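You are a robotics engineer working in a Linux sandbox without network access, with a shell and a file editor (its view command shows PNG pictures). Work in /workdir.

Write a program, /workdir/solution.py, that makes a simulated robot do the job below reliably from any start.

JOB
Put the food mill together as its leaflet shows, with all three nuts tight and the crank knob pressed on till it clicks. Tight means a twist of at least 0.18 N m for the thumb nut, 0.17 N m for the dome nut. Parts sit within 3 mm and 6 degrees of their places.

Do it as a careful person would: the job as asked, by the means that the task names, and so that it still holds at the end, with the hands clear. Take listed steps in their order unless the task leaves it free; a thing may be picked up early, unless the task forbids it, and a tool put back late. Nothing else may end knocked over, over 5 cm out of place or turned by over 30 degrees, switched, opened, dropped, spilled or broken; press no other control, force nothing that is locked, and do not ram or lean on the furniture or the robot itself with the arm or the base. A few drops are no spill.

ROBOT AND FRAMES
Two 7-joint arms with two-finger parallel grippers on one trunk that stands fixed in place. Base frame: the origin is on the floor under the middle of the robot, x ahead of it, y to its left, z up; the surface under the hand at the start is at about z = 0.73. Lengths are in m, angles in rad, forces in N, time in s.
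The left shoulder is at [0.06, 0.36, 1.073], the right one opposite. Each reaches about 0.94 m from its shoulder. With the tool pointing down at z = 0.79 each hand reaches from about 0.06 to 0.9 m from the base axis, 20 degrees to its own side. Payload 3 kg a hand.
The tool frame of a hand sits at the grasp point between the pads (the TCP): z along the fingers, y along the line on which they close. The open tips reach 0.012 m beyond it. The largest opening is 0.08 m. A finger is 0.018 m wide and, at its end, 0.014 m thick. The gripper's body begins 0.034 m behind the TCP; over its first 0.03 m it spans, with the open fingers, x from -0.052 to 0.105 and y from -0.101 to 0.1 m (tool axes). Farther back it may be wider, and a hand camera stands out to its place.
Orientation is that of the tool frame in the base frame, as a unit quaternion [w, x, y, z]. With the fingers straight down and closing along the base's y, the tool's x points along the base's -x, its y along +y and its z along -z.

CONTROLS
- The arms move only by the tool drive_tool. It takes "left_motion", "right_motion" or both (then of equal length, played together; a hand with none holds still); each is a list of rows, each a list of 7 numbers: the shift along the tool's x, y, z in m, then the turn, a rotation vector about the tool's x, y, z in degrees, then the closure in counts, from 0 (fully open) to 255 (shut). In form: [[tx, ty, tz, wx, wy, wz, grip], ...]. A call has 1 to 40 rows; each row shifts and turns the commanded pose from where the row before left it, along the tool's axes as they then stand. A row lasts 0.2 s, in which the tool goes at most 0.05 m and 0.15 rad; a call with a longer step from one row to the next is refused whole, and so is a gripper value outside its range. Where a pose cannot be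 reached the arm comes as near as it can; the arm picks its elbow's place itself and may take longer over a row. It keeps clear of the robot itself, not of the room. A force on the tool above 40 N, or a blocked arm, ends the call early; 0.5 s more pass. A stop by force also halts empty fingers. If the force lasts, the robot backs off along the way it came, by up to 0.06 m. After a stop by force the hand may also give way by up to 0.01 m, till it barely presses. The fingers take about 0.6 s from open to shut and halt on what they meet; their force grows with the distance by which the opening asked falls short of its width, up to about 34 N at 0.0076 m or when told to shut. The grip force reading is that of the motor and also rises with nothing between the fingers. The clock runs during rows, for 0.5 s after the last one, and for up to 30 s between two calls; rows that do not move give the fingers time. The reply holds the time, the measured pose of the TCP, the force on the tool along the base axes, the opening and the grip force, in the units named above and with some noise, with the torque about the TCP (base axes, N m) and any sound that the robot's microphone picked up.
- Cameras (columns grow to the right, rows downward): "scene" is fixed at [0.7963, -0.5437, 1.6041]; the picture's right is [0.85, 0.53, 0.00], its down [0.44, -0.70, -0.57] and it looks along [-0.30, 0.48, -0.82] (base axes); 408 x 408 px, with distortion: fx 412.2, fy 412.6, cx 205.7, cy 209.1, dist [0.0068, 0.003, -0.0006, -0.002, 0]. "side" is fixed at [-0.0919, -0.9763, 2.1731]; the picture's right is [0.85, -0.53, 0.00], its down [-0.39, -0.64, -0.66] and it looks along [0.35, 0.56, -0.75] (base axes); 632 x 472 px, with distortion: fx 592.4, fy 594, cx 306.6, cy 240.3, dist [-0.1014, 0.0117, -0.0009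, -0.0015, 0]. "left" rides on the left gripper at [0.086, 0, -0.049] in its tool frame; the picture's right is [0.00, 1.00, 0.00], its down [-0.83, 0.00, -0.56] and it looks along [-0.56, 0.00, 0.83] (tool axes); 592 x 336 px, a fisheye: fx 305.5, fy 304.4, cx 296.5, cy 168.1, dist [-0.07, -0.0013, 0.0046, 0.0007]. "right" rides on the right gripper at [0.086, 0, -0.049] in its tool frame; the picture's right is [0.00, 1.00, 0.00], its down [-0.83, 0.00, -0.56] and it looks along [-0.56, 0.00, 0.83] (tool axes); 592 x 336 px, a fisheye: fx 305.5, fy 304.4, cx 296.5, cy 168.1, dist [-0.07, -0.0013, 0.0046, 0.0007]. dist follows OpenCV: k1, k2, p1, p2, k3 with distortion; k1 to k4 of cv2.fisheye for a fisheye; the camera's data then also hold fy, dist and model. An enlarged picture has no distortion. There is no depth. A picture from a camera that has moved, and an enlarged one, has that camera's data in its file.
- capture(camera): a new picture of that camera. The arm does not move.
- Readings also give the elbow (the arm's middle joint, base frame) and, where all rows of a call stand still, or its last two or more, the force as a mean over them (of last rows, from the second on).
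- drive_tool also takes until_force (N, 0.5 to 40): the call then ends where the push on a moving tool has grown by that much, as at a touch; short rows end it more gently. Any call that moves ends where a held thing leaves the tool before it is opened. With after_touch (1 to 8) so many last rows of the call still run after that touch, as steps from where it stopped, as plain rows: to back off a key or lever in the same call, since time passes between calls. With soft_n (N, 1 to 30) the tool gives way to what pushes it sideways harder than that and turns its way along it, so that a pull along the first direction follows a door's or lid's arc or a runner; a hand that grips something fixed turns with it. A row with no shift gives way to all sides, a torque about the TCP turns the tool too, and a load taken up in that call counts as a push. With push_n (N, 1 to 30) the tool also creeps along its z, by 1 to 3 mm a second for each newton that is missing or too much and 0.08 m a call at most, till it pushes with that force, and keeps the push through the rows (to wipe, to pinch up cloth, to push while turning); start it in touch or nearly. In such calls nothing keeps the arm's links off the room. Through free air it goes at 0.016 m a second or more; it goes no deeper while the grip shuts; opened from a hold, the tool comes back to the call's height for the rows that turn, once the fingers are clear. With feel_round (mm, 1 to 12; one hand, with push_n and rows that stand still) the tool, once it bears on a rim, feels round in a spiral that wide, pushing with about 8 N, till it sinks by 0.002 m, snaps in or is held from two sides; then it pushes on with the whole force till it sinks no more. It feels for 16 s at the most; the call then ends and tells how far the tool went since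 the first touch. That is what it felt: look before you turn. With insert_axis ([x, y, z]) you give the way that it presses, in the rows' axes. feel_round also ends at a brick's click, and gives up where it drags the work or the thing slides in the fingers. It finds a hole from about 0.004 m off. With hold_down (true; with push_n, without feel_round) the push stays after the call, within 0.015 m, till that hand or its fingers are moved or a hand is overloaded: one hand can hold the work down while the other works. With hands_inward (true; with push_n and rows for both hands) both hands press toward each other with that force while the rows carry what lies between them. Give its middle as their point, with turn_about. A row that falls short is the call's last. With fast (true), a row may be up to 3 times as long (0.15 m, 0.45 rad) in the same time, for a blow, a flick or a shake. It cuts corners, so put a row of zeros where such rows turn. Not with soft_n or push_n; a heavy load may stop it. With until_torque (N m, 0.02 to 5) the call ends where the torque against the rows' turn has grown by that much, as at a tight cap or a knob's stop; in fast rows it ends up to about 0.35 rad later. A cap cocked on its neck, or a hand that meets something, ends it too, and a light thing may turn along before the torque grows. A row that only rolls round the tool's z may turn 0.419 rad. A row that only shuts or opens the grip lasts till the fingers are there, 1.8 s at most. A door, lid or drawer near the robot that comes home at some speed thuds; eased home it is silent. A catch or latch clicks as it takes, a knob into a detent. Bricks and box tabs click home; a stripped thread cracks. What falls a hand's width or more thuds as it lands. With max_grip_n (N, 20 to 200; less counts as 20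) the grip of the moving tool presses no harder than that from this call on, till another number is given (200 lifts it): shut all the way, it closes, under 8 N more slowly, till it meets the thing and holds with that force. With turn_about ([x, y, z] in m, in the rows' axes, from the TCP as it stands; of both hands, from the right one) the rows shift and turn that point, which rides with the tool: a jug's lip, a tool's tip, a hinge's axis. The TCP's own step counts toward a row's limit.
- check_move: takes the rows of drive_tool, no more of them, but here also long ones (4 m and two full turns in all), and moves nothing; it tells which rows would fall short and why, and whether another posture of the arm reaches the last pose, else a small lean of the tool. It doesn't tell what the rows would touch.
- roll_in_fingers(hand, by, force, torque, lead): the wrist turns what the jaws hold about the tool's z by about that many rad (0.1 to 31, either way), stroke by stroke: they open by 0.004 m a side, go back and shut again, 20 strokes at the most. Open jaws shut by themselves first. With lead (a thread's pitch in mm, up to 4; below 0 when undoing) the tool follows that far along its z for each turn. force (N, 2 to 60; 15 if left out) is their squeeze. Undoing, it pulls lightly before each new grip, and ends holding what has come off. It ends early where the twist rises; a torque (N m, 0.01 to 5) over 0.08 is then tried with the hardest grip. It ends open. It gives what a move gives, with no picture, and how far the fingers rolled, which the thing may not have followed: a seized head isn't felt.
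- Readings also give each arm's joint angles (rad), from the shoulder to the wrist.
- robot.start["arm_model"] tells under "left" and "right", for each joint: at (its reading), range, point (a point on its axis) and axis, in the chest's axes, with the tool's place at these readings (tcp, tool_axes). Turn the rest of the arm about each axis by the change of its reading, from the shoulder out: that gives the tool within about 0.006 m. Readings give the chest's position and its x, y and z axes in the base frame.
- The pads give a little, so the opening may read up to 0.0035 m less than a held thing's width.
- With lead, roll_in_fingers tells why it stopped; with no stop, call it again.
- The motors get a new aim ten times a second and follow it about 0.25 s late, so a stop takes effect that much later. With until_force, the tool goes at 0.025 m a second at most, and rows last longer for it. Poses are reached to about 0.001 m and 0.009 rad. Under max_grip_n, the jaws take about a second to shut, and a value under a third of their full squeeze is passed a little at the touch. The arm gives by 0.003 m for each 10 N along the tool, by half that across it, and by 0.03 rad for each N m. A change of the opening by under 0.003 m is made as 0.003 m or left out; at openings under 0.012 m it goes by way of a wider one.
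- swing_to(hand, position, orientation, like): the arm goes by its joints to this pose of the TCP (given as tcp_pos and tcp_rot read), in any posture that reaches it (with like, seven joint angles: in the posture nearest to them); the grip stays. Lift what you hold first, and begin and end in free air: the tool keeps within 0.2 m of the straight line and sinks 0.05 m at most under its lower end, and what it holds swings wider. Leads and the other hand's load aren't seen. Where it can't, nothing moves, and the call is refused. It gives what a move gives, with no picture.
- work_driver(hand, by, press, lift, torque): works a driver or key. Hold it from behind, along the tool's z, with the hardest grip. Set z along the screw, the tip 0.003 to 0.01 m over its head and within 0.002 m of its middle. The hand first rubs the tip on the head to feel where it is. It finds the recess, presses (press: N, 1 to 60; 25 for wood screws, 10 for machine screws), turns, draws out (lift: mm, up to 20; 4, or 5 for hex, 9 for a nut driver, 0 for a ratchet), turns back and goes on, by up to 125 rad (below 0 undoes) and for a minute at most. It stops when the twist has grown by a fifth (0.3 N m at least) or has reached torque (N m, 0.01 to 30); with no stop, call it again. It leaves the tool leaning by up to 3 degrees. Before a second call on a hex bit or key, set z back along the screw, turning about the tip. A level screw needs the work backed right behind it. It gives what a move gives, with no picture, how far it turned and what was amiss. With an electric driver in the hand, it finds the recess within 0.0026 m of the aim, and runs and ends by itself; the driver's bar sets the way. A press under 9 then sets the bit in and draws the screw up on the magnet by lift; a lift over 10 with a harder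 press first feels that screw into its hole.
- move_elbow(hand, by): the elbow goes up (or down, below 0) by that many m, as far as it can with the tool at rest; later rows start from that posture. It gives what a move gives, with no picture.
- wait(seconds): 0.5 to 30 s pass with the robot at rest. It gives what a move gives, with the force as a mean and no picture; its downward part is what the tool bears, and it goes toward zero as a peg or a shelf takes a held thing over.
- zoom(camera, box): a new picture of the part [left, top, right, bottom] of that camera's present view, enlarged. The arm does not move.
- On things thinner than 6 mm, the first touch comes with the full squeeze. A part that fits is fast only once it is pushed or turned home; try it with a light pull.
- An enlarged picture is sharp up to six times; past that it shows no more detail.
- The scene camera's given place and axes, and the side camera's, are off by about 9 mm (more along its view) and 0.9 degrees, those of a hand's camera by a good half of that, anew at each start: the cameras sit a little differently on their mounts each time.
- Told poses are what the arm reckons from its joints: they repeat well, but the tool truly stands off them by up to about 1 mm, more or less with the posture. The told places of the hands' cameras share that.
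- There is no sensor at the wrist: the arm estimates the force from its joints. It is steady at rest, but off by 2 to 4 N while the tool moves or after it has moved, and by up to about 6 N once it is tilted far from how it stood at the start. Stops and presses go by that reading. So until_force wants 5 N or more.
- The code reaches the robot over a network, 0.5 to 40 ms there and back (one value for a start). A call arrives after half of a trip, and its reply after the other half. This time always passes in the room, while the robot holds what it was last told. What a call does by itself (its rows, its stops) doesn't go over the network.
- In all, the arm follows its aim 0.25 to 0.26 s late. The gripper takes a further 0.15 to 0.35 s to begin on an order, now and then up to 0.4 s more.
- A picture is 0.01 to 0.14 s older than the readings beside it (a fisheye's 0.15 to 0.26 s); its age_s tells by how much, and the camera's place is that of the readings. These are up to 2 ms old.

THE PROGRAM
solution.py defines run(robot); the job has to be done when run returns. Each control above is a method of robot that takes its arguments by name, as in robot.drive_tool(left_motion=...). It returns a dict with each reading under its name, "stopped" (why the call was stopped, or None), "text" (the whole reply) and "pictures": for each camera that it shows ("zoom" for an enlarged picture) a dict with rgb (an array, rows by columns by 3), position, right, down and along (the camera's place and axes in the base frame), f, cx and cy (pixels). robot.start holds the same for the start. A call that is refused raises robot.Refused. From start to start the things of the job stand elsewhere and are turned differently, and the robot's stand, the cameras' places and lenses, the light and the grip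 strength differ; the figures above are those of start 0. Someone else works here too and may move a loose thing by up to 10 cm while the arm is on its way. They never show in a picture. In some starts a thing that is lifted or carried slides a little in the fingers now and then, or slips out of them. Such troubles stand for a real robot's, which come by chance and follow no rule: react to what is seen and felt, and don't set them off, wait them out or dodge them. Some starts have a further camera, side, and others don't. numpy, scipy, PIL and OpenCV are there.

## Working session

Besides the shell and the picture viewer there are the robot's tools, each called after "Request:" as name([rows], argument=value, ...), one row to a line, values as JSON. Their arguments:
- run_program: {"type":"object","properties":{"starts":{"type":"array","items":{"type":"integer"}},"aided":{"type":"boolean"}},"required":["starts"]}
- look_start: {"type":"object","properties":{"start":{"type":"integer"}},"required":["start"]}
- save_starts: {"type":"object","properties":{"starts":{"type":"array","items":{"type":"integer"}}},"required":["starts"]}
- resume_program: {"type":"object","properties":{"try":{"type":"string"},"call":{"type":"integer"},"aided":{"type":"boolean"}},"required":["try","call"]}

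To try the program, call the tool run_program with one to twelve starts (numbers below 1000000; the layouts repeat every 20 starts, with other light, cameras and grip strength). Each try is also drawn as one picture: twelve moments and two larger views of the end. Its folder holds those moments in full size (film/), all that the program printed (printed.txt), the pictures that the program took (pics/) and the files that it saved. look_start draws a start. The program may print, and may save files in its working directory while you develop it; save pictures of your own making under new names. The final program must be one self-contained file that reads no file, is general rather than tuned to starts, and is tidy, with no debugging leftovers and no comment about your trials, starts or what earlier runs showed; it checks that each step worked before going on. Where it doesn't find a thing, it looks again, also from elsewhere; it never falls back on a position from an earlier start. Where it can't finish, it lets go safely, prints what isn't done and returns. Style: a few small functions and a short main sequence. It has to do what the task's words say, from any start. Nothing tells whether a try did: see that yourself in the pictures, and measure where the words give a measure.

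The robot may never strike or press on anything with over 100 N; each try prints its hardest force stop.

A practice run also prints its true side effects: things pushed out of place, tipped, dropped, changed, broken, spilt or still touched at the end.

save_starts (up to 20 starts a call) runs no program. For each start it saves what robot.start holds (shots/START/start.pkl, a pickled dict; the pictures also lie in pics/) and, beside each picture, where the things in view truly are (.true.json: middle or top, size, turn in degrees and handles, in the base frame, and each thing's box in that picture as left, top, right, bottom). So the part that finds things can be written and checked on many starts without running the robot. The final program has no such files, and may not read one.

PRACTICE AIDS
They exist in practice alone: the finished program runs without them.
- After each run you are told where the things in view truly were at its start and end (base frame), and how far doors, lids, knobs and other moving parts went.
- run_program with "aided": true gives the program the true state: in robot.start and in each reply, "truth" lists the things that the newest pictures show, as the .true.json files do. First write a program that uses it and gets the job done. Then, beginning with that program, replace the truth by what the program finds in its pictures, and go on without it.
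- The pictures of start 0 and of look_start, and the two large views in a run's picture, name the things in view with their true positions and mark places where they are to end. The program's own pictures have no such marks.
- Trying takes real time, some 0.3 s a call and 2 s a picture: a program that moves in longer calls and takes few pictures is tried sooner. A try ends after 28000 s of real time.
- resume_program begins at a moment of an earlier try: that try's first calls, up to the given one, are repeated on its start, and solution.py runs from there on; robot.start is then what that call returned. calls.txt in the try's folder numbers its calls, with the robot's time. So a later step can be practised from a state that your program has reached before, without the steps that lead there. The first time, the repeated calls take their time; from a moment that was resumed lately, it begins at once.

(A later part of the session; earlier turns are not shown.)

Request:
run_program(starts=[76,77,78,79,80,81,82,83,84,93])

```text
start 76: the program ran to its end; ended at 1231 s after 391 calls; force stops 0; side effects: none; picture: runs/044_start76/film.png
truly, at the start (base frame, m): mill hopper middle [0.617, -0.28, 0.799], turned -91.0 degrees; sieve disc middle [0.675, 0.075, 0.757], turned 90.0 degrees; paddle rotor middle [0.675, -0.075, 0.797], turned -90.0 degrees; cross bar middle [0.575, 0.0, 0.751], turned -90.0 degrees; bearing bush middle [0.511, -0.097, 0.747], turned 50.0 degrees; crank arm middle [0.507, 0.141, 0.76], turned -111.0 degrees; thumb nut middle [0.426, 0.019, 0.747], turned -165.0 degrees; thumb nut middle [0.394, -0.063, 0.737], turned 76.0 degrees; dome nut middle [0.394, 0.116, 0.738], turned -53.0 degrees; crank knob middle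 [0.51, -0.045, 0.761], turned 90.0 degrees; shaker beaker middle [0.63, 0.22, 0.796], turned -90.0 degrees; sealing ring middle [0.527, 0.225, 0.75], turned 90.0 degrees; mixing wheel middle [0.442, 0.225, 0.754], turned 90.0 degrees; shaker lid middle [0.527, 0.318, 0.766], turned 90.0 degrees; tea towel middle [0.538, -0.579, 0.759], its own corners [[0.687, -0.534, 0.737], [0.55, -0.557, 0.737], [0.418, -0.653, 0.748], [0.509, -0.592, 0.788]], 19% lying open; drying board middle [0.487, 0.27, 0.739], turned -90.0 degrees
truly, at the end (base frame, m): mill hopper middle [0.622, -0.299, 0.799], turned -94.0 degrees; sieve disc middle [0.658, -0.3, 0.787], turned 62.0 degrees; paddle rotor middle [0.658, -0.301, 0.835], turned -93.0 degrees; cross bar middle [0.658, -0.302, 0.856], turned -94.0 degrees; bearing bush middle [0.658, -0.301, 0.86], turned -10.0 degrees; crank arm middle [0.507, 0.141, 0.76], turned -111.0 degrees; thumb nut middle [0.664, -0.201, 0.866], turned 160.0 degrees; thumb nut middle [0.651, -0.401, 0.866], turned 45.0 degrees; dome nut middle [0.394, 0.116, 0.738], turned -53.0 degrees; crank knob middle [0.51, -0.045, 0.761], turned 90.0 degrees; goat cheese round middle [0.417, 0.589, 0.748], turned 90.0 degrees; goat cheese round middle [0.417, 0.655, 0.748], turned 90.0 degrees; goat cheese round middle [0.417, 0.523, 0.748], turned 90.0 degrees; tomato slice middle [0.417, 0.734, 0.746], turned 140.0 degrees; topping board middle [0.417, 0.715, 0.735], turned -90.0 degrees; tea towel middle [0.538, -0.579, 0.759], its own corners [[0.687, -0.534, 0.737], [0.55, -0.557, 0.737], [0.418, -0.653, 0.748], [0.509, -0.592, 0.788]], 19% lying open
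Trouble: the nut is no longer between the fingers.
Trouble: the nut is no longer between the fingers.
Trouble: the nut is no longer between the fingers.
Trouble: the nut is no longer between the fingers.
Trouble: the nut is no longer between the fingers.
Trouble: the nut is no longer between the fingers.
Trouble: the nut is no longer between the fingers.
Giving up: the thumb nut could not be fitted. Not fitted: thumb nut, crank arm, dome nut, crank knob

start 77: the program ran to its end; ended at 1617 s after 528 calls; force stops 0; side effects: none; picture: runs/044_start77/film.png
truly, at the start (base frame, m): mill hopper middle [0.444, -0.246, 0.799], turned 95.0 degrees; sieve disc middle [0.525, 0.125, 0.757], turned 90.0 degrees; paddle rotor middle [0.525, -0.025, 0.797], turned -90.0 degrees; cross bar middle [0.425, 0.05, 0.751], turned -90.0 degrees; bearing bush middle [0.358, -0.093, 0.747], turned -10.0 degrees; crank arm middle [0.313, 0.193, 0.755], turned 6.0 degrees; thumb nut middle [0.307, -0.051, 0.747], turned -166.0 degrees; thumb nut middle [0.455, 0.211, 0.737], turned 89.0 degrees; dome nut middle [0.255, 0.116, 0.744], turned -95.0 degrees; crank knob middle [0.362, -0.025, 0.753], turned -1.0 degrees; tea towel middle [0.388, -0.529, 0.759], its own corners [[0.538, -0.484, 0.737], [0.4, -0.507, 0.737], [0.268, -0.603, 0.748], [0.359, -0.542, 0.788]], 19% lying open; shaker beaker middle [0.48, 0.27, 0.796], turned -90.0 degrees; wooden tray middle [0.41, -0.505, 0.747], turned -90.0 degrees; mill parts board middle [0.43, 0.05, 0.744], turned -90.0 degrees; food mill leaflet middle [0.765, -0.22, 0.863], turned -93.0 degrees; sealing ring middle [0.377, 0.275, 0.75], turned 90.0 degrees
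truly, at the end (base frame, m): mill hopper middle [0.442, -0.248, 0.799], turned 94.0 degrees; sieve disc middle [0.408, -0.251, 0.787], turned 64.0 degrees; paddle rotor middle [0.408, -0.25, 0.835], turned -87.0 degrees; cross bar middle [0.408, -0.251, 0.856], turned -86.0 degrees; bearing bush middle [0.408, -0.251, 0.861], turned 54.0 degrees; crank arm middle [0.373, -0.252, 0.881], turned -177.0 degrees; thumb nut middle [0.413, -0.35, 0.866], turned 66.0 degrees; thumb nut middle [0.4, -0.151, 0.866], turned 18.0 degrees; dome nut middle [0.408, -0.25, 0.893], turned -67.0 degrees; crank knob middle [0.362, -0.025, 0.753], turned -1.0 degrees; lamb patty middle [0.367, 0.607, 0.747], turned 90.0 degrees; goat cheese round middle [0.267, 0.639, 0.748], turned 90.0 degrees; tea towel middle [0.388, -0.529, 0.759], its own corners [[0.538, -0.484, 0.737], [0.4, -0.507, 0.737], [0.268, -0.603, 0.748], [0.359, -0.542, 0.788]], 19% lying open; goat cheese round middle [0.267, 0.573, 0.748], turned 90.0 degrees; goat cheese round middle [0.267, 0.705, 0.748], turned 90.0 degrees; mushroom cap middle [0.37, 0.711, 0.745], turned -170.0 degrees
Trouble: the left hand did not get where it was sent.
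Trouble: the left hand did not get where it was sent.
Trouble: the left hand did not get where it was sent.
Trouble: the left hand did not get where it was sent.
Trouble: the left hand did not get where it was sent.
Trouble: the left hand did not get where it was sent.
Trouble: the left hand did not get where it was sent.
Giving up: the dome nut could not be fitted. Not fitted: dome nut, crank knob

start 78: the program ran to its end; ended at 2297 s after 666 calls; force stops 0; side effects: none; picture: runs/044_start78/film.png
truly, at the start (base frame, m): mill hopper middle [0.471, -0.195, 0.799], turned -90.0 degrees; sieve disc middle [0.575, 0.175, 0.757], turned 90.0 degrees; paddle rotor middle [0.575, 0.025, 0.797], turned -90.0 degrees; cross bar middle [0.475, 0.1, 0.751], turned -90.0 degrees; bearing bush middle [0.456, -0.041, 0.747], turned 98.0 degrees; crank arm middle [0.437, 0.264, 0.745], turned 179.0 degrees; thumb nut middle [0.351, 0.047, 0.747], turned -152.0 degrees; thumb nut middle [0.35, 0.254, 0.742], turned -176.0 degrees; dome nut middle [0.302, 0.055, 0.738], turned -163.0 degrees; crank knob middle [0.41, 0.055, 0.761], turned 90.0 degrees; shaker beaker middle [0.53, 0.32, 0.796], turned -90.0 degrees; sealing ring middle [0.427, 0.325, 0.75], turned 90.0 degrees; tea towel middle [0.438, -0.479, 0.759], its own corners [[0.588, -0.433, 0.737], [0.45, -0.457, 0.737], [0.318, -0.553, 0.748], [0.409, -0.492, 0.788]], 19% lying open; mill parts board middle [0.48, 0.1, 0.744], turned -90.0 degrees; wooden tray middle [0.46, -0.455, 0.747], turned -90.0 degrees; gravy shaker leaflet middle [0.844, 0.32, 0.863], turned -90.0 degrees
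truly, at the end (base frame, m): mill hopper middle [0.473, -0.196, 0.799], turned -91.0 degrees; sieve disc middle [0.508, -0.195, 0.787], turned 54.0 degrees; paddle rotor middle [0.51, -0.195, 0.835], turned -95.0 degrees; cross bar middle [0.509, -0.195, 0.856], turned -91.0 degrees; bearing bush middle [0.511, -0.195, 0.861], turned 18.0 degrees; crank arm middle [0.546, -0.194, 0.882], turned 1.0 degrees; thumb nut middle [0.51, -0.096, 0.866], turned 170.0 degrees; thumb nut middle [0.508, -0.296, 0.866], turned -158.0 degrees; dome nut middle [0.512, -0.195, 0.887], turned -31.0 degrees; crank knob middle [0.581, -0.193, 0.896], turned 56.0 degrees; goat cheese round middle [0.317, 0.623, 0.748], turned 90.0 degrees; goat cheese round middle [0.317, 0.689, 0.748], turned 90.0 degrees; lamb patty middle [0.417, 0.657, 0.747], turned 90.0 degrees; goat cheese round middle [0.317, 0.755, 0.748], turned 90.0 degrees; tea towel middle [0.438, -0.479, 0.759], its own corners [[0.588, -0.433, 0.737], [0.45, -0.457, 0.737], [0.318, -0.553, 0.748], [0.409, -0.492, 0.788]], 19% lying open; lamb patty middle [0.5, 0.657, 0.747], turned 160.0 degrees
Trouble: the bearing bush has been moved.
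The food mill is assembled.

start 79: the program ran to its end; ended at 1171 s after 451 calls; force stops 0; side effects: none; picture: runs/044_start79/film.png
truly, at the start (base frame, m): mill hopper middle [0.65, -0.077, 0.799], turned -91.0 degrees; sieve disc middle [0.725, 0.275, 0.757], turned 90.0 degrees; paddle rotor middle [0.725, 0.125, 0.797], turned -90.0 degrees; cross bar middle [0.625, 0.2, 0.751], turned -90.0 degrees; bearing bush middle [0.56, 0.09, 0.747], turned 90.0 degrees; crank arm middle [0.534, 0.295, 0.759], turned 8.0 degrees; thumb nut middle [0.45, 0.116, 0.737], turned 57.0 degrees; thumb nut middle [0.51, 0.122, 0.747], turned 17.0 degrees; dome nut middle [0.626, 0.354, 0.744], turned -145.0 degrees; crank knob middle [0.56, 0.155, 0.761], turned 90.0 degrees; mixing wheel middle [0.492, 0.425, 0.754], turned 90.0 degrees; sealing ring middle [0.577, 0.425, 0.75], turned 90.0 degrees; shaker beaker middle [0.68, 0.42, 0.796], turned -90.0 degrees; drying board middle [0.537, 0.47, 0.739], turned -90.0 degrees; spout cap middle [0.492, 0.51, 0.748], turned 90.0 degrees; shaker lid middle [0.577, 0.518, 0.766], turned 90.0 degrees
truly, at the end (base frame, m): mill hopper middle [0.65, -0.077, 0.799], turned -91.0 degrees; sieve disc middle [0.686, -0.078, 0.787], turned 62.0 degrees; paddle rotor middle [0.725, 0.125, 0.797], turned -90.0 degrees; cross bar middle [0.625, 0.2, 0.751], turned -90.0 degrees; bearing bush middle [0.56, 0.09, 0.747], turned 90.0 degrees; crank arm middle [0.534, 0.295, 0.759], turned 8.0 degrees; thumb nut middle [0.45, 0.116, 0.737], turned 57.0 degrees; thumb nut middle [0.51, 0.122, 0.747], turned 17.0 degrees; dome nut middle [0.626, 0.354, 0.744], turned -145.0 degrees; crank knob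 middle [0.56, 0.155, 0.761], turned 90.0 degrees; goat cheese round middle [0.467, 0.723, 0.748], turned 90.0 degrees; spout cap middle [0.492, 0.51, 0.748], turned 90.0 degrees; goat cheese round middle [0.467, 0.789, 0.748], turned 90.0 degrees; shaker lid middle [0.577, 0.518, 0.766], turned 90.0 degrees; mixing wheel middle [0.492, 0.425, 0.754], turned 90.0 degrees; goat cheese round middle [0.467, 0.855, 0.748], turned 90.0 degrees
Trouble: the sieve disc has slipped out of the fingers.
Trouble: the sieve disc is nowhere to be seen.
Trouble: the sieve disc is nowhere to be seen.
Trouble: the sieve disc is nowhere to be seen.
Trouble: the sieve disc is nowhere to be seen.
Trouble: the sieve disc is nowhere to be seen.
Trouble: the sieve disc is nowhere to be seen.
Giving up: the sieve disc could not be fitted. Not fitted: sieve disc, paddle rotor, cross bar, bearing bush, thumb nut, thumb nut, crank arm, dome nut, crank knob

start 80: the program ran to its end; ended at 2005 s after 570 calls; force stops 0; side effects: none; picture: runs/044_start80/film.png
truly, at the start (base frame, m): mill hopper middle [0.581, -0.252, 0.799], turned -91.0 degrees; sieve disc middle [0.675, 0.125, 0.757], turned 90.0 degrees; paddle rotor middle [0.675, -0.025, 0.797], turned -90.0 degrees; cross bar middle [0.575, 0.05, 0.751], turned -90.0 degrees; bearing bush middle [0.51, -0.06, 0.747], turned 90.0 degrees; crank arm middle [0.51, 0.121, 0.763], turned -90.0 degrees; thumb nut middle [0.405, 0.186, 0.74], turned 80.0 degrees; thumb nut middle [0.399, 0.082, 0.737], turned -122.0 degrees; dome nut middle [0.464, 0.161, 0.748], turned -122.0 degrees; crank knob middle [0.531, 0.0, 0.753], turned -87.0 degrees; shaker beaker middle [0.63, 0.27, 0.796], turned -90.0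 degrees; sealing ring middle [0.527, 0.275, 0.75], turned 90.0 degrees; shaker lid middle [0.527, 0.368, 0.766], turned 90.0 degrees; tea towel middle [0.538, -0.529, 0.759], its own corners [[0.687, -0.484, 0.737], [0.55, -0.507, 0.737], [0.418, -0.603, 0.748], [0.509, -0.542, 0.788]], 19% lying open; mixing wheel middle [0.442, 0.275, 0.754], turned 90.0 degrees; mill parts board middle [0.58, 0.05, 0.744], turned -90.0 degrees
truly, at the end (base frame, m): mill hopper middle [0.583, -0.256, 0.799], turned -94.0 degrees; sieve disc middle [0.617, -0.258, 0.787], turned 80.0 degrees; paddle rotor middle [0.619, -0.258, 0.835], turned -97.0 degrees; cross bar middle [0.619, -0.258, 0.856], turned -94.0 degrees; bearing bush middle [0.62, -0.258, 0.861], turned 14.0 degrees; crank arm middle [0.656, -0.259, 0.882], turned -2.0 degrees; thumb nut middle [0.611, -0.358, 0.866], turned -89.0 degrees; thumb nut middle [0.626, -0.159, 0.866], turned -107.0 degrees; dome nut middle [0.623, -0.258, 0.887], turned 66.0 degrees; crank knob middle [0.691, -0.26, 0.896], turned -170.0 degrees; goat cheese round middle [0.417, 0.639, 0.748], turned 90.0 degrees; goat cheese round middle [0.417, 0.573, 0.748], turned 90.0 degrees; goat cheese round middle [0.417, 0.705, 0.748], turned 90.0 degrees; lamb patty middle [0.517, 0.607, 0.747], turned 90.0 degrees; tomato slice middle [0.417, 0.784, 0.746], turned 140.0 degrees; topping board middle [0.417, 0.765, 0.735], turned -90.0 degrees
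The food mill is assembled.

start 81: the program ran to its end; ended at 2453 s after 785 calls; force stops 0; side effects: none; picture: runs/044_start81/film.png
truly, at the start (base frame, m): mill hopper middle [0.5, -0.14, 0.799], turned -90.0 degrees; sieve disc middle [0.575, 0.225, 0.757], turned 90.0 degrees; paddle rotor middle [0.575, 0.075, 0.797], turned -90.0 degrees; cross bar middle [0.475, 0.15, 0.751], turned -90.0 degrees; bearing bush middle [0.43, -0.03, 0.737], turned -73.0 degrees; crank arm middle [0.422, 0.252, 0.763], turned 73.0 degrees; thumb nut middle [0.324, 0.304, 0.74], turned 180.0 degrees; thumb nut middle [0.291, 0.155, 0.737], turned 10.0 degrees; dome nut middle [0.362, 0.123, 0.748], turned 157.0 degrees; crank knob middle [0.41, 0.105, 0.761], turned 90.0 degrees; shaker beaker middle [0.53, 0.37, 0.796], turned -90.0 degrees; sealing ring middle [0.427, 0.375, 0.75], turned 90.0 degrees; shaker lid middle [0.427, 0.468, 0.766], turned 90.0 degrees; gravy shaker leaflet middle [0.844, 0.37, 0.863], turned -90.0 degrees; mill parts board middle [0.48, 0.15, 0.744], turned -90.0 degrees; drying board middle [0.387, 0.42, 0.739], turned -90.0 degrees
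truly, at the end (base frame, m): mill hopper middle [0.503, -0.138, 0.799], turned -89.0 degrees; sieve disc middle [0.537, -0.138, 0.787], turned 62.0 degrees; paddle rotor middle [0.54, -0.137, 0.835], turned -89.0 degrees; cross bar middle [0.54, -0.137, 0.856], turned -88.0 degrees; bearing bush middle [0.541, -0.137, 0.861], turned 163.0 degrees; crank arm middle [0.576, -0.133, 0.882], turned 7.0 degrees; thumb nut middle [0.541, -0.237, 0.866], turned 141.0 degrees; thumb nut middle [0.536, -0.037, 0.866], turned 52.0 degrees; dome nut middle [0.543, -0.137, 0.887], turned 8.0 degrees; crank knob middle [0.611, -0.129, 0.895], turned 56.0 degrees; goat cheese round middle [0.317, 0.673, 0.748], turned 90.0 degrees; goat cheese round middle [0.317, 0.739, 0.748], turned 90.0 degrees; lamb patty middle [0.417, 0.707, 0.747], turned 90.0 degrees; shaker lid middle [0.427, 0.468, 0.766], turned 90.0 degrees; spout cap middle [0.342, 0.46, 0.748], turned 90.0 degrees; goat cheese round middle [0.317, 0.805, 0.748], turned 90.0 degrees
Trouble: the crank arm is not yet home.
Trouble: the crank arm is not yet home.
Trouble: the crank arm is not yet home.
The food mill is assembled.

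start 82: the program ran to its end; ended at 2059 s after 593 calls; force stops 0; side effects: none; picture: runs/044_start82/film.png
truly, at the start (base frame, m): mill hopper middle [0.561, -0.188, 0.799], turned -89.0 degrees; sieve disc middle [0.675, 0.175, 0.757], turned 90.0 degrees; paddle rotor middle [0.675, 0.025, 0.797], turned -90.0 degrees; cross bar middle [0.575, 0.1, 0.751], turned -90.0 degrees; bearing bush middle [0.517, -0.025, 0.747], turned -149.0 degrees; crank arm middle [0.507, 0.194, 0.763], turned -70.0 degrees; thumb nut middle [0.405, 0.22, 0.74], turned -83.0 degrees; thumb nut middle [0.426, 0.112, 0.747], turned -105.0 degrees; dome nut middle [0.434, 0.012, 0.748], turned 4.0 degrees; crank knob middle [0.51, 0.055, 0.761], turned 90.0 degrees; shaker beaker middle [0.63, 0.32, 0.796], turned -90.0 degrees; sealing ring middle [0.527, 0.325, 0.75], turned 90.0 degrees; mill parts board middle [0.58, 0.1, 0.744], turned -90.0 degrees; shaker lid middle [0.527, 0.418, 0.766], turned 90.0 degrees; mixing wheel middle [0.442, 0.325, 0.754], turned 90.0 degrees; drying board middle [0.487, 0.37, 0.739], turned -90.0 degrees
truly, at the end (base frame, m): mill hopper middle [0.564, -0.194, 0.799], turned -91.0 degrees; sieve disc middle [0.598, -0.195, 0.787], turned 68.0 degrees; paddle rotor middle [0.6, -0.195, 0.835], turned -95.0 degrees; cross bar middle [0.6, -0.195, 0.856], turned -91.0 degrees; bearing bush middle [0.601, -0.195, 0.861], turned -163.0 degrees; crank arm middle [0.636, -0.195, 0.882], turned 0.0 degrees; thumb nut middle [0.598, -0.294, 0.866], turned -62.0 degrees; thumb nut middle [0.601, -0.094, 0.866], turned -171.0 degrees; dome nut middle [0.603, -0.195, 0.887], turned -91.0 degrees; crank knob middle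 [0.671, -0.194, 0.896], turned 67.0 degrees; goat cheese round middle [0.417, 0.623, 0.748], turned 90.0 degrees; goat cheese round middle [0.417, 0.689, 0.748], turned 90.0 degrees; goat cheese round middle [0.417, 0.755, 0.748], turned 90.0 degrees; lamb patty middle [0.517, 0.657, 0.747], turned 90.0 degrees; tomato slice middle [0.417, 0.834, 0.746], turned 140.0 degrees; spout cap middle [0.442, 0.41, 0.748], turned 90.0 degrees
Trouble: the crank knob has been moved.
The food mill is assembled.

start 83: the program ran to its end; ended at 1857 s after 532 calls; force stops 0; side effects: none; picture: runs/044_start83/film.png
truly, at the start (base frame, m): mill hopper middle [0.482, -0.29, 0.799], turned -92.0 degrees; sieve disc middle [0.575, 0.075, 0.757], turned 90.0 degrees; paddle rotor middle [0.575, -0.075, 0.797], turned -90.0 degrees; cross bar middle [0.475, 0.0, 0.751], turned -90.0 degrees; bearing bush middle [0.429, -0.143, 0.747], turned -86.0 degrees; crank arm middle [0.4, 0.133, 0.759], turned -52.0 degrees; thumb nut middle [0.402, 0.002, 0.747], turned -2.0 degrees; thumb nut middle [0.301, 0.119, 0.737], turned -15.0 degrees; dome nut middle [0.304, -0.046, 0.744], turned 170.0 degrees; crank knob middle [0.41, -0.045, 0.761], turned 90.0 degrees; tea towel middle [0.438, -0.579, 0.759], its own corners [[0.588, -0.533, 0.737], [0.45, -0.557, 0.737], [0.318, -0.653, 0.748], [0.409, -0.592, 0.788]], 19% lying open; wooden tray middle [0.46, -0.555, 0.747], turned -90.0 degrees; shaker beaker middle [0.53, 0.22, 0.796], turned -90.0 degrees; mill parts board middle [0.48, 0.0, 0.744], turned -90.0 degrees
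truly, at the end (base frame, m): mill hopper middle [0.48, -0.292, 0.799], turned -94.0 degrees; sieve disc middle [0.514, -0.295, 0.787], turned 61.0 degrees; paddle rotor middle [0.516, -0.295, 0.835], turned -100.0 degrees; cross bar middle [0.515, -0.295, 0.856], turned -94.0 degrees; bearing bush middle [0.516, -0.295, 0.861], turned -94.0 degrees; crank arm middle [0.552, -0.298, 0.882], turned -5.0 degrees; thumb nut middle [0.523, -0.195, 0.866], turned -57.0 degrees; thumb nut middle [0.508, -0.395, 0.866], turned -42.0 degrees; dome nut middle [0.518, -0.295, 0.887], turned -65.0 degrees; crank knob middle [0.586, -0.3, 0.897], turned 68.0 degrees; goat cheese round middle [0.317, 0.589, 0.748], turned 90.0 degrees; goat cheese round middle [0.317, 0.655, 0.748], turned 90.0 degrees; tea towel middle [0.438, -0.579, 0.759], its own corners [[0.588, -0.533, 0.737], [0.45, -0.557, 0.737], [0.318, -0.653, 0.748], [0.409, -0.592, 0.788]], 19% lying open; goat cheese round middle [0.317, 0.523, 0.748], turned 90.0 degrees; lamb patty middle [0.417, 0.557, 0.747], turned 90.0 degrees; mushroom cap middle [0.42, 0.661, 0.745], turned -170.0 degrees
The food mill is assembled.

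start 84: the program ran to its end; ended at 1936 s after 570 calls; force stops 0; side effects: none; picture: runs/044_start84/film.png
truly, at the start (base frame, m): mill hopper middle [0.614, -0.242, 0.799], turned -90.0 degrees; sieve disc middle [0.723, 0.126, 0.757], turned 90.0 degrees; paddle rotor middle [0.723, -0.024, 0.797], turned -90.0 degrees; cross bar middle [0.623, 0.051, 0.751], turned -90.0 degrees; bearing bush middle [0.558, -0.059, 0.747], turned 90.0 degrees; crank arm middle [0.585, 0.217, 0.755], turned 40.0 degrees; thumb nut middle [0.443, 0.183, 0.737], turned 133.0 degrees; thumb nut middle [0.486, 0.103, 0.747], turned -98.0 degrees; dome nut middle [0.472, 0.008, 0.748], turned 110.0 degrees; crank knob middle [0.558, 0.006, 0.761], turned 90.0 degrees; shaker beaker middle [0.68, 0.27, 0.796], turned -90.0 degrees; tea towel middle [0.588, -0.529, 0.759], its own corners [[0.738, -0.483, 0.737], [0.6, -0.507, 0.737], [0.468, -0.603, 0.748], [0.559, -0.542, 0.788]], 19% lying open; wooden tray middle [0.61, -0.505, 0.747], turned -90.0 degrees; sealing ring middle [0.575, 0.276, 0.75], turned 90.0 degrees; shaker lid middle [0.575, 0.369, 0.766], turned 90.0 degrees; mixing wheel middle [0.49, 0.276, 0.754], turned 90.0 degrees
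truly, at the end (base frame, m): mill hopper middle [0.612, -0.24, 0.799], turned -91.0 degrees; sieve disc middle [0.646, -0.242, 0.787], turned -44.0 degrees; paddle rotor middle [0.648, -0.241, 0.835], turned -96.0 degrees; cross bar middle [0.648, -0.242, 0.856], turned -91.0 degrees; bearing bush middle [0.649, -0.241, 0.861], turned -20.0 degrees; crank arm middle [0.685, -0.241, 0.882], turned 0.0 degrees; thumb nut middle [0.645, -0.341, 0.866], turned 142.0 degrees; thumb nut middle [0.65, -0.141, 0.866], turned -147.0 degrees; dome nut middle [0.651, -0.241, 0.887], turned -12.0 degrees; crank knob middle [0.72, -0.241, 0.896], turned 68.0 degrees; goat cheese round middle [0.467, 0.639, 0.748], turned 90.0 degrees; goat cheese round middle [0.467, 0.573, 0.748], turned 90.0 degrees; goat cheese round middle [0.467, 0.705, 0.748], turned 90.0 degrees; tomato slice middle [0.467, 0.784, 0.746], turned 140.0 degrees; topping board middle [0.467, 0.765, 0.735], turned -90.0 degrees; lamb patty middle [0.567, 0.607, 0.747], turned 90.0 degrees
Trouble: the sieve disc has slipped out of the fingers.
The food mill is assembled.

start 93: the program ran to its end; ended at 1924 s after 550 calls; force stops 0; side effects: none; picture: runs/044_start93/film.png
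truly, at the start (base frame, m): mill hopper middle [0.527, -0.188, 0.799], turned 97.0 degrees; sieve disc middle [0.675, 0.175, 0.757], turned 90.0 degrees; paddle rotor middle [0.675, 0.025, 0.797], turned -90.0 degrees; cross bar middle [0.575, 0.1, 0.751], turned -90.0 degrees; bearing bush middle [0.528, -0.001, 0.747], turned -24.0 degrees; crank arm middle [0.436, 0.112, 0.755], turned -36.0 degrees; thumb nut middle [0.457, 0.018, 0.747], turned -129.0 degrees; thumb nut middle [0.395, -0.019, 0.737], turned -121.0 degrees; dome nut middle [0.409, 0.254, 0.743], turned -142.0 degrees; crank knob middle [0.51, 0.055, 0.761], turned 90.0 degrees; shaker beaker middle [0.63, 0.32, 0.796], turned -90.0 degrees; mill parts board middle [0.58, 0.1, 0.744], turned -90.0 degrees; sealing ring middle [0.527, 0.325, 0.75], turned 90.0 degrees; tea towel middle [0.538, -0.479, 0.759], its own corners [[0.688, -0.433, 0.737], [0.55, -0.457, 0.737], [0.418, -0.553, 0.748], [0.509, -0.492, 0.788]], 19% lying open; wooden tray middle [0.56, -0.455, 0.747], turned -90.0 degrees; mixing wheel middle [0.442, 0.325, 0.754], turned 90.0 degrees
truly, at the end (base frame, m): mill hopper middle [0.526, -0.189, 0.799], turned 97.0 degrees; sieve disc middle [0.491, -0.194, 0.787], turned 60.0 degrees; paddle rotor middle [0.491, -0.194, 0.835], turned -90.0 degrees; cross bar middle [0.491, -0.194, 0.856], turned -83.0 degrees; bearing bush middle [0.491, -0.194, 0.861], turned -48.0 degrees; crank arm middle [0.456, -0.198, 0.883], turned -174.0 degrees; thumb nut middle [0.502, -0.292, 0.866], turned -169.0 degrees; thumb nut middle [0.479, -0.094, 0.866], turned -95.0 degrees; dome nut middle [0.489, -0.194, 0.887], turned 43.0 degrees; crank knob middle [0.421, -0.202, 0.898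], turned 78.0 degrees; goat cheese round middle [0.417, 0.623, 0.748], turned 90.0 degrees; goat cheese round middle [0.417, 0.689, 0.748], turned 90.0 degrees; goat cheese round middle [0.417, 0.755, 0.748], turned 90.0 degrees; lamb patty middle [0.517, 0.657, 0.747], turned 90.0 degrees; spout cap middle [0.442, 0.41, 0.748], turned 90.0 degrees; tomato slice middle [0.417, 0.834, 0.746], turned 140.0 degrees
The food mill is assembled.
```

```bash
cd /workdir; ls; wc -l src/*.py; cat dev/lg.sh; cat src/d_hand.py
```

```text
a.png
build.sh
dev
pics
runs
shots
solution.py
src
src_023
start0
v
  154 src/a_geometry.py
  112 src/b_parts.py
  166 src/c_vision.py
  206 src/d_hand.py
  156 src/e_survey.py
  219 src/f_bench.py
  251 src/g_handling.py
  179 src/h_steps.py
 1443 total
#!/bin/bash
# lg.sh run_start pattern
grep -E "${2:-.}" /workdir/runs/$1/log.txt | sed -E 's/ +/ /g; s/\[ /[/g; s/ \]/]/g; s/([0-9]\.[0-9])[0-9]/\1/g; s/stopped in row//; s/the force on the tool changed by as much as was asked.*/FORCE/' | cut -c1-${3:-170}
# ---------------------------------------------------------------- the hands

CAMERA = shift(86, 0, -49) @ turn(y=-34.25) @ turn(z=90)
TRAVEL = 955.0
FINGER_EDGES = [((8.84, 9.43, -4.49), (8.74, 9.47, 9.20)), ((8.73, 8.05, -4.73), (-8.42, 7.99, -4.85)),
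                ((-8.91, 8.71, -4.42), (-8.48, 0.59, -4.41)), ((7.62, 9.66, 11.88), (6.57, 0.66, 12.50)),
                ((9.15, 8.12, -5.21), (10.36, 17.74, -21.62)), ((-9.06, 8.20, -5.13), (-9.92, 15.02, -17.06)),
                ((8.88, 15.96, -5.21), (10.20, 23.90, -19.11)), ((8.78, 14.29, -4.64), (9.09, 14.00, 9.09)),
                ((-8.64, -0.01, -4.75), (-8.69, -0.06, 1.67))]


def hand_blocks(opening):
    """Boxes round the fingers, the body, the camera and the wrist, in the tool frame."""
    gap = opening / 2
    finger = [(-9, 9, gap, gap + 14.5, -5, 12), (-10.5, 10.5, gap + 8, gap + 21, -13, -5),
              (-10.5, 10.5, gap + 12, gap + 27, -34, -13)]
    mirrored = [(x0, x1, -y1, -y0, z0, z1) for x0, x1, y0, y1, z0, z1 in finger]
    return np.array(finger + mirrored + [(-21, 21, -101, 101, -105, -34), (-52, -21, -16, 16, -80, -44),
                                         (72, 106, -14, 14, -80, -43), (21, 80, -6, 6, -100, -62),
                                         (-48, 48, -48, 48, -220, -105)])


def tool_pose(place, yaw, pitch=0.0):
    """Fingers down. At yaw 0 the camera is on the robot's side; a positive pitch raises it."""
    return shift(*place) @ turn(z=yaw) @ turn(y=pitch) @ DOWN


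def viewpoint(point, yaw, pitch, distance):
    """The tool's pose that puts the point in the middle of the camera's picture."""
    tool = tool_pose((0, 0, 0), yaw, pitch)
    return placed(tool, point - moved(tool @ CAMERA, (0, 0, distance)))


def gaps(tool, opening, points, approach=0):
    """How far each point is from each box of the hand, as it comes along its fingers to that pose; below 0 inside."""
    blocks, local = hand_blocks(opening)[:, None], moved(inv(tool), points)
    local = local[(local[:, 2] < 25) & (abs(local[:, :2]) < 120).all(1)]
    beyond = np.maximum(blocks[..., 0::2] - (0, 0, approach) - local, local - blocks[..., 1::2])
    return norm(beyond.clip(0), axis=2) + beyond.max(2).clip(max=0)


class Hand:
    """One arm with its gripper and its camera."""

    def __init__(self, robot, side):
        self.robot, self.side, self.grip, self.mount = robot, side, 0, CAMERA
        self.sign = 1 if side == 'left' else -1
        self.shoulder = np.array([60, 360 * self.sign, 1073])
        self.home = tool_pose((330, 620 * self.sign, 1100), 0)
        self.load, self.clicked = None, False
        self.read(robot.start)
        self.posture = list(self.joints)

    def read(self, reply):
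        w, *xyz = reply[self.side + '_tcp_rot']
        self.pose = shift(*np.multiply(reply[self.side + '_tcp_pos'], 1000))
        self.pose[:3, :3] = Rotation.from_quat([*xyz, w]).as_matrix()
        self.opening, self.stopped = reply[self.side + '_opening'] * 1000, reply.get('stopped')
        self.joints = reply[self.side + '_joint angles']
        self.clicked |= any(sound in str(reply.get('heard')) for sound in ('snap', 'click'))
        return reply

    def yaw_and_lean(self, pose):
        """A tool's orientation as a yaw within the wrist's range, followed by a lean."""
        lean, least = rotvec(tipping(-UP, pose[:3, 2])), -180 - 65 * self.sign
        return (rotvec(turn(*-lean) @ pose @ DOWN)[2] - least) % 360 + least, lean

    def rows(self, poses, stride, sweep):
        """The rows of drive_tool that lead through the poses."""
        path = [self.pose]
        for start, goal in zip([self.pose, *poses], poses):
            (yaw0, lean0), (yaw1, lean1) = self.yaw_and_lean(start), self.yaw_and_lean(goal)
            way = goal[:3, 3] - start[:3, 3]
            if abs(yaw1 - yaw0) > 350:
                yaw1 -= 360 * np.sign(yaw1 - yaw0)
            count = int(max(norm(way) / stride, (abs(yaw1 - yaw0) + norm(lean1 - lean0)) / sweep)) + 1
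            for part in np.arange(1, count + 1) / count:
                path.append(shift(*start[:3, 3] + part * way) @ turn(*lean0 + part * (lean1 - lean0))
                            @ turn(z=yaw0 + part * (yaw1 - yaw0)) @ DOWN)
        steps = [inv(a) @ b for a, b in zip(path, path[1:])]
        return [[*(step[:3, 3] / 1000).tolist(), *rotvec(step).tolist(), self.grip] for step in steps]

    def still(self, count):
        return [[0, 0, 0, 0, 0, 0, self.grip]] * count

    def drive(self, rows, **guards):
        for first in range(0, len(rows), 40):
            self.read(self.robot.drive_tool(**{self.side + '_motion': rows[first:first + 40]}, **guards))
            if self.stopped:
                note('stopped', self.side, self.pose, self.stopped[:90])
                if self.load and 'left the tool' in self.stopped:
                    raise Trouble(f'the {self.load.part.name} has slipped out of the fingers')
                return

    def move(self, *poses, stride=35.0, **guards):
        self.drive(self.rows(poses, stride, 8) + self.still(3), **guards)

    def feel(self, goal):
        """Moves slowly, and stops at a touch."""
        self.move(goal, stride=2, until_force=7)

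    def push(self, way, force, **options):
        self.drive(self.still(4), push_n=force, insert_axis=(way @ self.pose[:3, :3]).tolist(), **options)

    def open(self, width):
        self.grip = int(np.clip(255 * (1 - width / 80), 0, 255))
        self.drive(self.still(1))

    def roll(self, by, torque):
        self.read(self.robot.roll_in_fingers(hand=self.side, by=by, force=15, torque=torque, lead=1))
        self.grip = int(255 * (1 - self.opening / 80))

    def route(self, *goals, height=TRAVEL):
        """The way through the goals: each time up, across at the height or above, and down."""
        poses = []
        for start, goal in zip([self.pose, *goals], goals):
            poses += [shift(z=max(0, height - pose[2, 3])) @ pose for pose in (start, goal)] + [goal]
        return poses

    def arrives(self, goal):
        """Travels to the goal over the top of things, and tells whether the arm got there."""
        hang = max(0, moved(self.load.held, self.load.part.shape.points)[:, 2].max() - 40) if self.load else 0
        self.move(*self.route(goal, height=TRAVEL + hang))
        if not self.stopped and apart(self.pose, goal) > 5:
            self.move(goal)
        if apart(self.pose, goal) > 5: note('travel', self.side, self.pose, goal, self.reply['text'][:400].replace('\n', ' '))
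        return not self.stopped and apart(self.pose, goal) < 5

    def travel(self, goal):
        if not self.arrives(goal):
            raise Trouble(f'the {self.side} hand did not get where it was sent')

    def park(self):
        """Goes home, and there takes up its first posture again."""
        if apart(self.pose, self.home) > 20:
            self.travel(self.home)
            with suppress(self.robot.Refused):
                self.read(self.robot.swing_to(hand=self.side, position=(self.home[:3, 3] / 1000).tolist(),
                                              orientation=[0, 0, 1, 0], like=self.posture))
            note('parked', self.side, self.joints)

    def stretch(self, pose):
        """How far the wrist is from the shoulder with the tool at that pose."""
        x, y, z = (self.shoulder - pose[:3, 3]) @ pose[:3, :3]
        return np.hypot(np.hypot(x, y) - 88, z + 210)

    def bearing(self, pose):
        x, y, _ = pose[:3, 3] - self.shoulder
        return np.degrees(np.arctan2(y, x))

    def reaches(self, *goals):
        if max(map(self.stretch, goals)) > 712:
            return False
        rows = self.rows(self.route(*goals), 400, 90)
        return 'would fall short' not in self.robot.check_move(**{self.side + '_motion': rows})['text']

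    def awkward(self, tool):
        """A cost for poses near the ends of the arm's reach and of its wrist's range."""
        yaw = (self.bearing(tool) - self.yaw_and_lean(tool)[0]) * self.sign
        return abs(yaw - 10) / 40 + max(0, abs(yaw - 45) - 125) / 4 + max(0, self.stretch(tool) - 685) ** 2 / 50

    def crowding(self, tool, opening, obstacles):
        """A cost for all that the hand and the wrist come too near to, at that pose and on the way in."""
        margins = np.array([3] * 6 + [10] * 5)[:, None]
        cost = ((1 - gaps(tool, opening, obstacles, 50) / margins).clip(0) ** 2).max(0).sum()
        backward = moved(tipping(-UP, tool[:3, 2]) @ turn(z=self.bearing(tool)), (-88, 0, 0))
        wrist = moved(tool, (0, 0, -210)) + backward
        corners = moved(tool, np.concatenate([grid(*box.reshape(3, 2)) for box in hand_blocks(opening)[6:]]))
        low = min(corners[:, 2].min(), wrist[2] - 65)
        return cost + (1 - norm(obstacles - wrist, axis=1) / 80).clip(0).sum() + 10 * max(0, TABLE + 5 - low)

    def zoom(self, column, row, half):
        half = int(np.clip(half, 45, 168))
        left = int(np.clip(column - half, 0, 592 - 2 * half))
        top = int(np.clip(row - half, 0, 336 - 2 * half))
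        reply = self.robot.zoom(camera=self.side, box=[left, top, left + 2 * half, top + 2 * half])
        picture = reply['pictures']['zoom']
        left, _, right = np.linalg.svd(np.transpose([picture['right'], picture['down'], picture['along']]))
        self.pose[:3, :3] = left @ right @ CAMERA[:3, :3].T
        return picture

    def look(self, point, radius):
        """An enlarged picture of what lies within the radius of the point."""
        local = moved(inv(self.pose @ self.mount), point)
        off = np.arctan2(norm(local[:2]), local[2])
        column, row = (296, 168) + 305 * off * (1 - 0.07 * off ** 2) * unit(local[:2])
        picture = self.zoom(column, row, 320 * np.arctan(radius / norm(local)))
        fingers = [block(*box + np.tile((-0.6, 0.6), 3)) for box in hand_blocks(self.opening)[:7]]
        screens = [moved(self.pose, np.concatenate(fingers))]
        if self.load and norm(point - self.pose[:3, 3]) > 40:
            screens.append(moved(self.pose @ self.load.held, self.load.part.shape.faces))
        return View(picture, self.pose @ self.mount, screens)

    def calibrate(self):
        """Finds how the camera sits on its mount, from the edges of the open fingers."""
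        finger = np.array(FINGER_EDGES) + (0, self.opening / 2, 0)
        fingers = Shape(wires=[*finger, *finger * (1, -1, 1)], spacing=0.7)
        views = [View(self.zoom(296 + side * 145, 281, 55), CAMERA) for side in (-1, 1)]
        steps = np.arange(-14, 14.1, 1.5)
        guesses = [search(fingers, [np.eye(4)], views, grid(steps, steps, steps), blur)[0][1] for blur in (0.5, 0.8, 1.2)]
        pose, share = max((refine(fingers, guess, views, 1.5, 0.15, (1e-7,) * 6) for guess in guesses),
                          key=lambda fit: fit[1])
        self.mount = inv(pose) @ CAMERA
        return share
```

```bash
cd /workdir; cat src/h_steps.py
```

```text
# ---------------------------------------------------------------- fastening

def reach_round(bench, part, pose, yaw):
    """Puts the right hand's open fingers round a part that stands on the mill at that pose. Gives the tool's pose."""
    hand = bench.right
    hold, width = part.holds[0]
    tool = tool_pose((*pose[:2, 3], (bench.seat(part) @ hold)[2, 3] + 9), yaw)
    hand.load = None
    hand.open(width + 12)
    if apart(hand.pose, tool) > 15:
        bench.use(hand).travel(shift(z=45) @ tool)
        hand.feel(tool)
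    hand.move(tool, stride=4)
    return tool


def stroke(hand, tool, by, torque):
    """Turns a nut by so many rad, goes back to the tool's pose, and tells whether the twist rose to the torque."""
    hand.roll(by, torque)
    note('rolled', hand.reply['fingers rolled'], torque, hand.pose[:3, 3] - tool[:3, 3], hand.stopped)
    stopped = hand.stopped
    hand.move(tool)
    if stopped and 'twist' not in stopped:
        raise Trouble('the nut is no longer between the fingers')
    return bool(stopped)


def screw_down(hand, tool, stretch, hard_strokes):
    """Runs a nut down in stretches of so many rad, and tells whether it became tight."""
    if not any(stroke(hand, tool, stretch, 0.21) for _ in range(75 // stretch)):
        return False
    for _ in range(hard_strokes):  # the twist is felt only roughly, so the nut is drawn up till the fingers slip on it
        stroke(hand, tool, 0.8, 0.5)
    return True


def twirl(hand, middle, by):
    """Shuts the fingers on the nut between them, turns it by that angle about a middle yaw, and opens them."""
    place = hand.pose[:3, 3].copy()
    hand.move(tool_pose(place, middle - by / 2))
    hand.open(0)
    hand.move(tool_pose(place, middle + by / 2))
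    hand.open(37)


def tighten_thumb_nut(bench, part, pose):
    hand = bench.right
    tight = screw_down(hand, reach_round(bench, part, pose, hand.bearing(pose) + 100), 5, 2)
    hand.move(shift(z=60) @ hand.pose, stride=15)
    return tight


def screw_dome_nut(bench, part, pose):
    """The rotor turns with this nut, so the left fingertips stand in the crank's way. A second try eases the nut first."""
    right, left, axis = bench.right, bench.left, placed(np.eye(4), bench.mill[:3, 3])
    stops = {way: axis @ turn(z=way) @ tool_pose((-74, 0, 150), 0, -55)
             for way in left.bearing(axis) + np.array([0, -12, 12, -25, 25, -40])}
    way = min(stops, key=lambda way: left.crowding(stops[way], 0, bench.mill_points()) + abs(way - left.bearing(axis)) / 9)
    easing = 0 if right.load else 8
    tool = reach_round(bench, part, pose, way + 208)
    left.open(0)
    left.travel(stops[way] @ shift(z=-110))
    left.move(stops[way], stride=5, until_force=9)
    note('stop', way, left.bearing(axis), inv(stops[way]) @ left.pose)
    tight = False
    if apart(left.pose, stops[way]) < 5:
        for _ in range(easing):
            twirl(right, way + 180, 56)
        tight = screw_down(right, tool, 1, 4)
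    left.move(left.pose @ shift(z=-110), stride=12)
    left.park()
    if tight:  # the crank is turned to where the knob is easy to press on
        twirl(right, right.bearing(axis) + 60, (rotvec(bench.mill)[2] - way - 19) % 360 - 180)
    right.move(shift(z=60) @ right.pose, stride=15)
    return tight


def crank_twist(bench):
    """How far the crank is turned against the rotor's square."""
    views = look_at_mill(bench, crank_arm)
    crank, rotor = (remeasure(bench, part, views) for part in (crank_arm, paddle_rotor))
    return abs((rotvec(inv(rotor) @ crank)[2] + 45) % 90 - 45)


def tighten_dome_nut(bench, part, pose):
    """A crank that is wedged beyond the play of its square jams the nut short of its seat."""
    for _ in range(3):
        if not screw_dome_nut(bench, part, pose):
            return False
        twist = crank_twist(bench)
        note('twist', twist)
        if twist < 7:
            break
        print('The crank is wedged on its square.')
        pose = bench.seat(part)
    return True


def press_knob(bench, part, pose):
    hand = bench.right
    if not hand.load:
        reach_round(bench, part, pose, hand.bearing(pose))
        hand.open(0)
    for force in (12, 15, 18, 21, 24, 27, 30):
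        if not hand.clicked:
            hand.push(-pose[:3, 2], force)
            note('pressed', force, hand.pose, hand.clicked)
    hand.move(shift(z=1.5) @ hand.pose)
    release(hand)
    return hand.clicked


def let_go(bench, part, pose):
    release(next(hand for hand in bench.hands if hand.load))
    return True


# ---------------------------------------------------------------- the job

def bring(bench, part, last_seen):
    """Takes the part to its seat, laying it down anew on the way if it lies badly. Gives its pose, still held."""
    for _ in range(5):
        pose, views = locate(bench, part, last_seen.get(part))
        last_seen[part] = pose
        grip, goal = plan(bench, part, pose)
        hand = grip.hand
        pick(bench, grip, views)
        if goal is not None:
            hand.clicked = False
            set_on(bench, hand, inv(bench.seat(part)) @ goal @ grip.held)
            return hand.pose @ hand.load.held
        last_seen[part] = lay_down(hand, lay_poses(bench, hand.load))
    raise Trouble(f'the {part.name} does not come to lie so that it can be fitted')


def fit(bench, part, fasten):
    """Does one step of the leaflet, and tries again until the pictures show the part on its seat."""
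    last_seen, pose = {}, None
    for attempt in range(7):
        try:
            if pose is None:
                if attempt or bench.mill is None or part.host in (paddle_rotor, crank_arm):
                    look_at_seat(bench, part)
                pose = last_seen[part] = bring(bench, part, last_seen)
            fast = fasten(bench, part, pose)
            pose = measure(bench, part, look_at_mill(bench, part))
            off = np.inf if pose is None else norm(off_seat(bench, part, pose))
            if fast and off < (4 if fasten is let_go else 7):
                bench.fitted[part] = inv(bench.mill) @ pose
                return
            if off > 10:
                pose = None
            raise Trouble(f'the {part.name} is not yet home')
        except (Trouble, bench.right.robot.Refused) as trouble:
            print(f'Trouble: {trouble}.')
            note('TROUBLE', trouble)
            recover(bench)
            if fasten is let_go:
                pose = None
    raise Trouble(f'the {part.name} could not be fitted')


STEPS = [(sieve_disc, let_go), (paddle_rotor, let_go), (cross_bar, let_go), (bearing_bush, let_go),
         *[(nut, tighten_thumb_nut) for nut in thumb_nuts],
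         (crank_arm, let_go), (dome_nut, tighten_dome_nut), (crank_knob, press_knob)]


def run(robot):
    bench = Bench(robot)
    try:
        for hand in bench.hands:
            hand.calibrate()
        bench.survey()
        for part, fasten in STEPS:
            fit(bench, part, fasten)
        print('The food mill is assembled.')
    except (Trouble, robot.Refused) as trouble:
        print(f'Giving up: {trouble}. Not fitted:', ', '.join(part.name for part, _ in STEPS if part not in bench.fitted))
    recover(bench)
```

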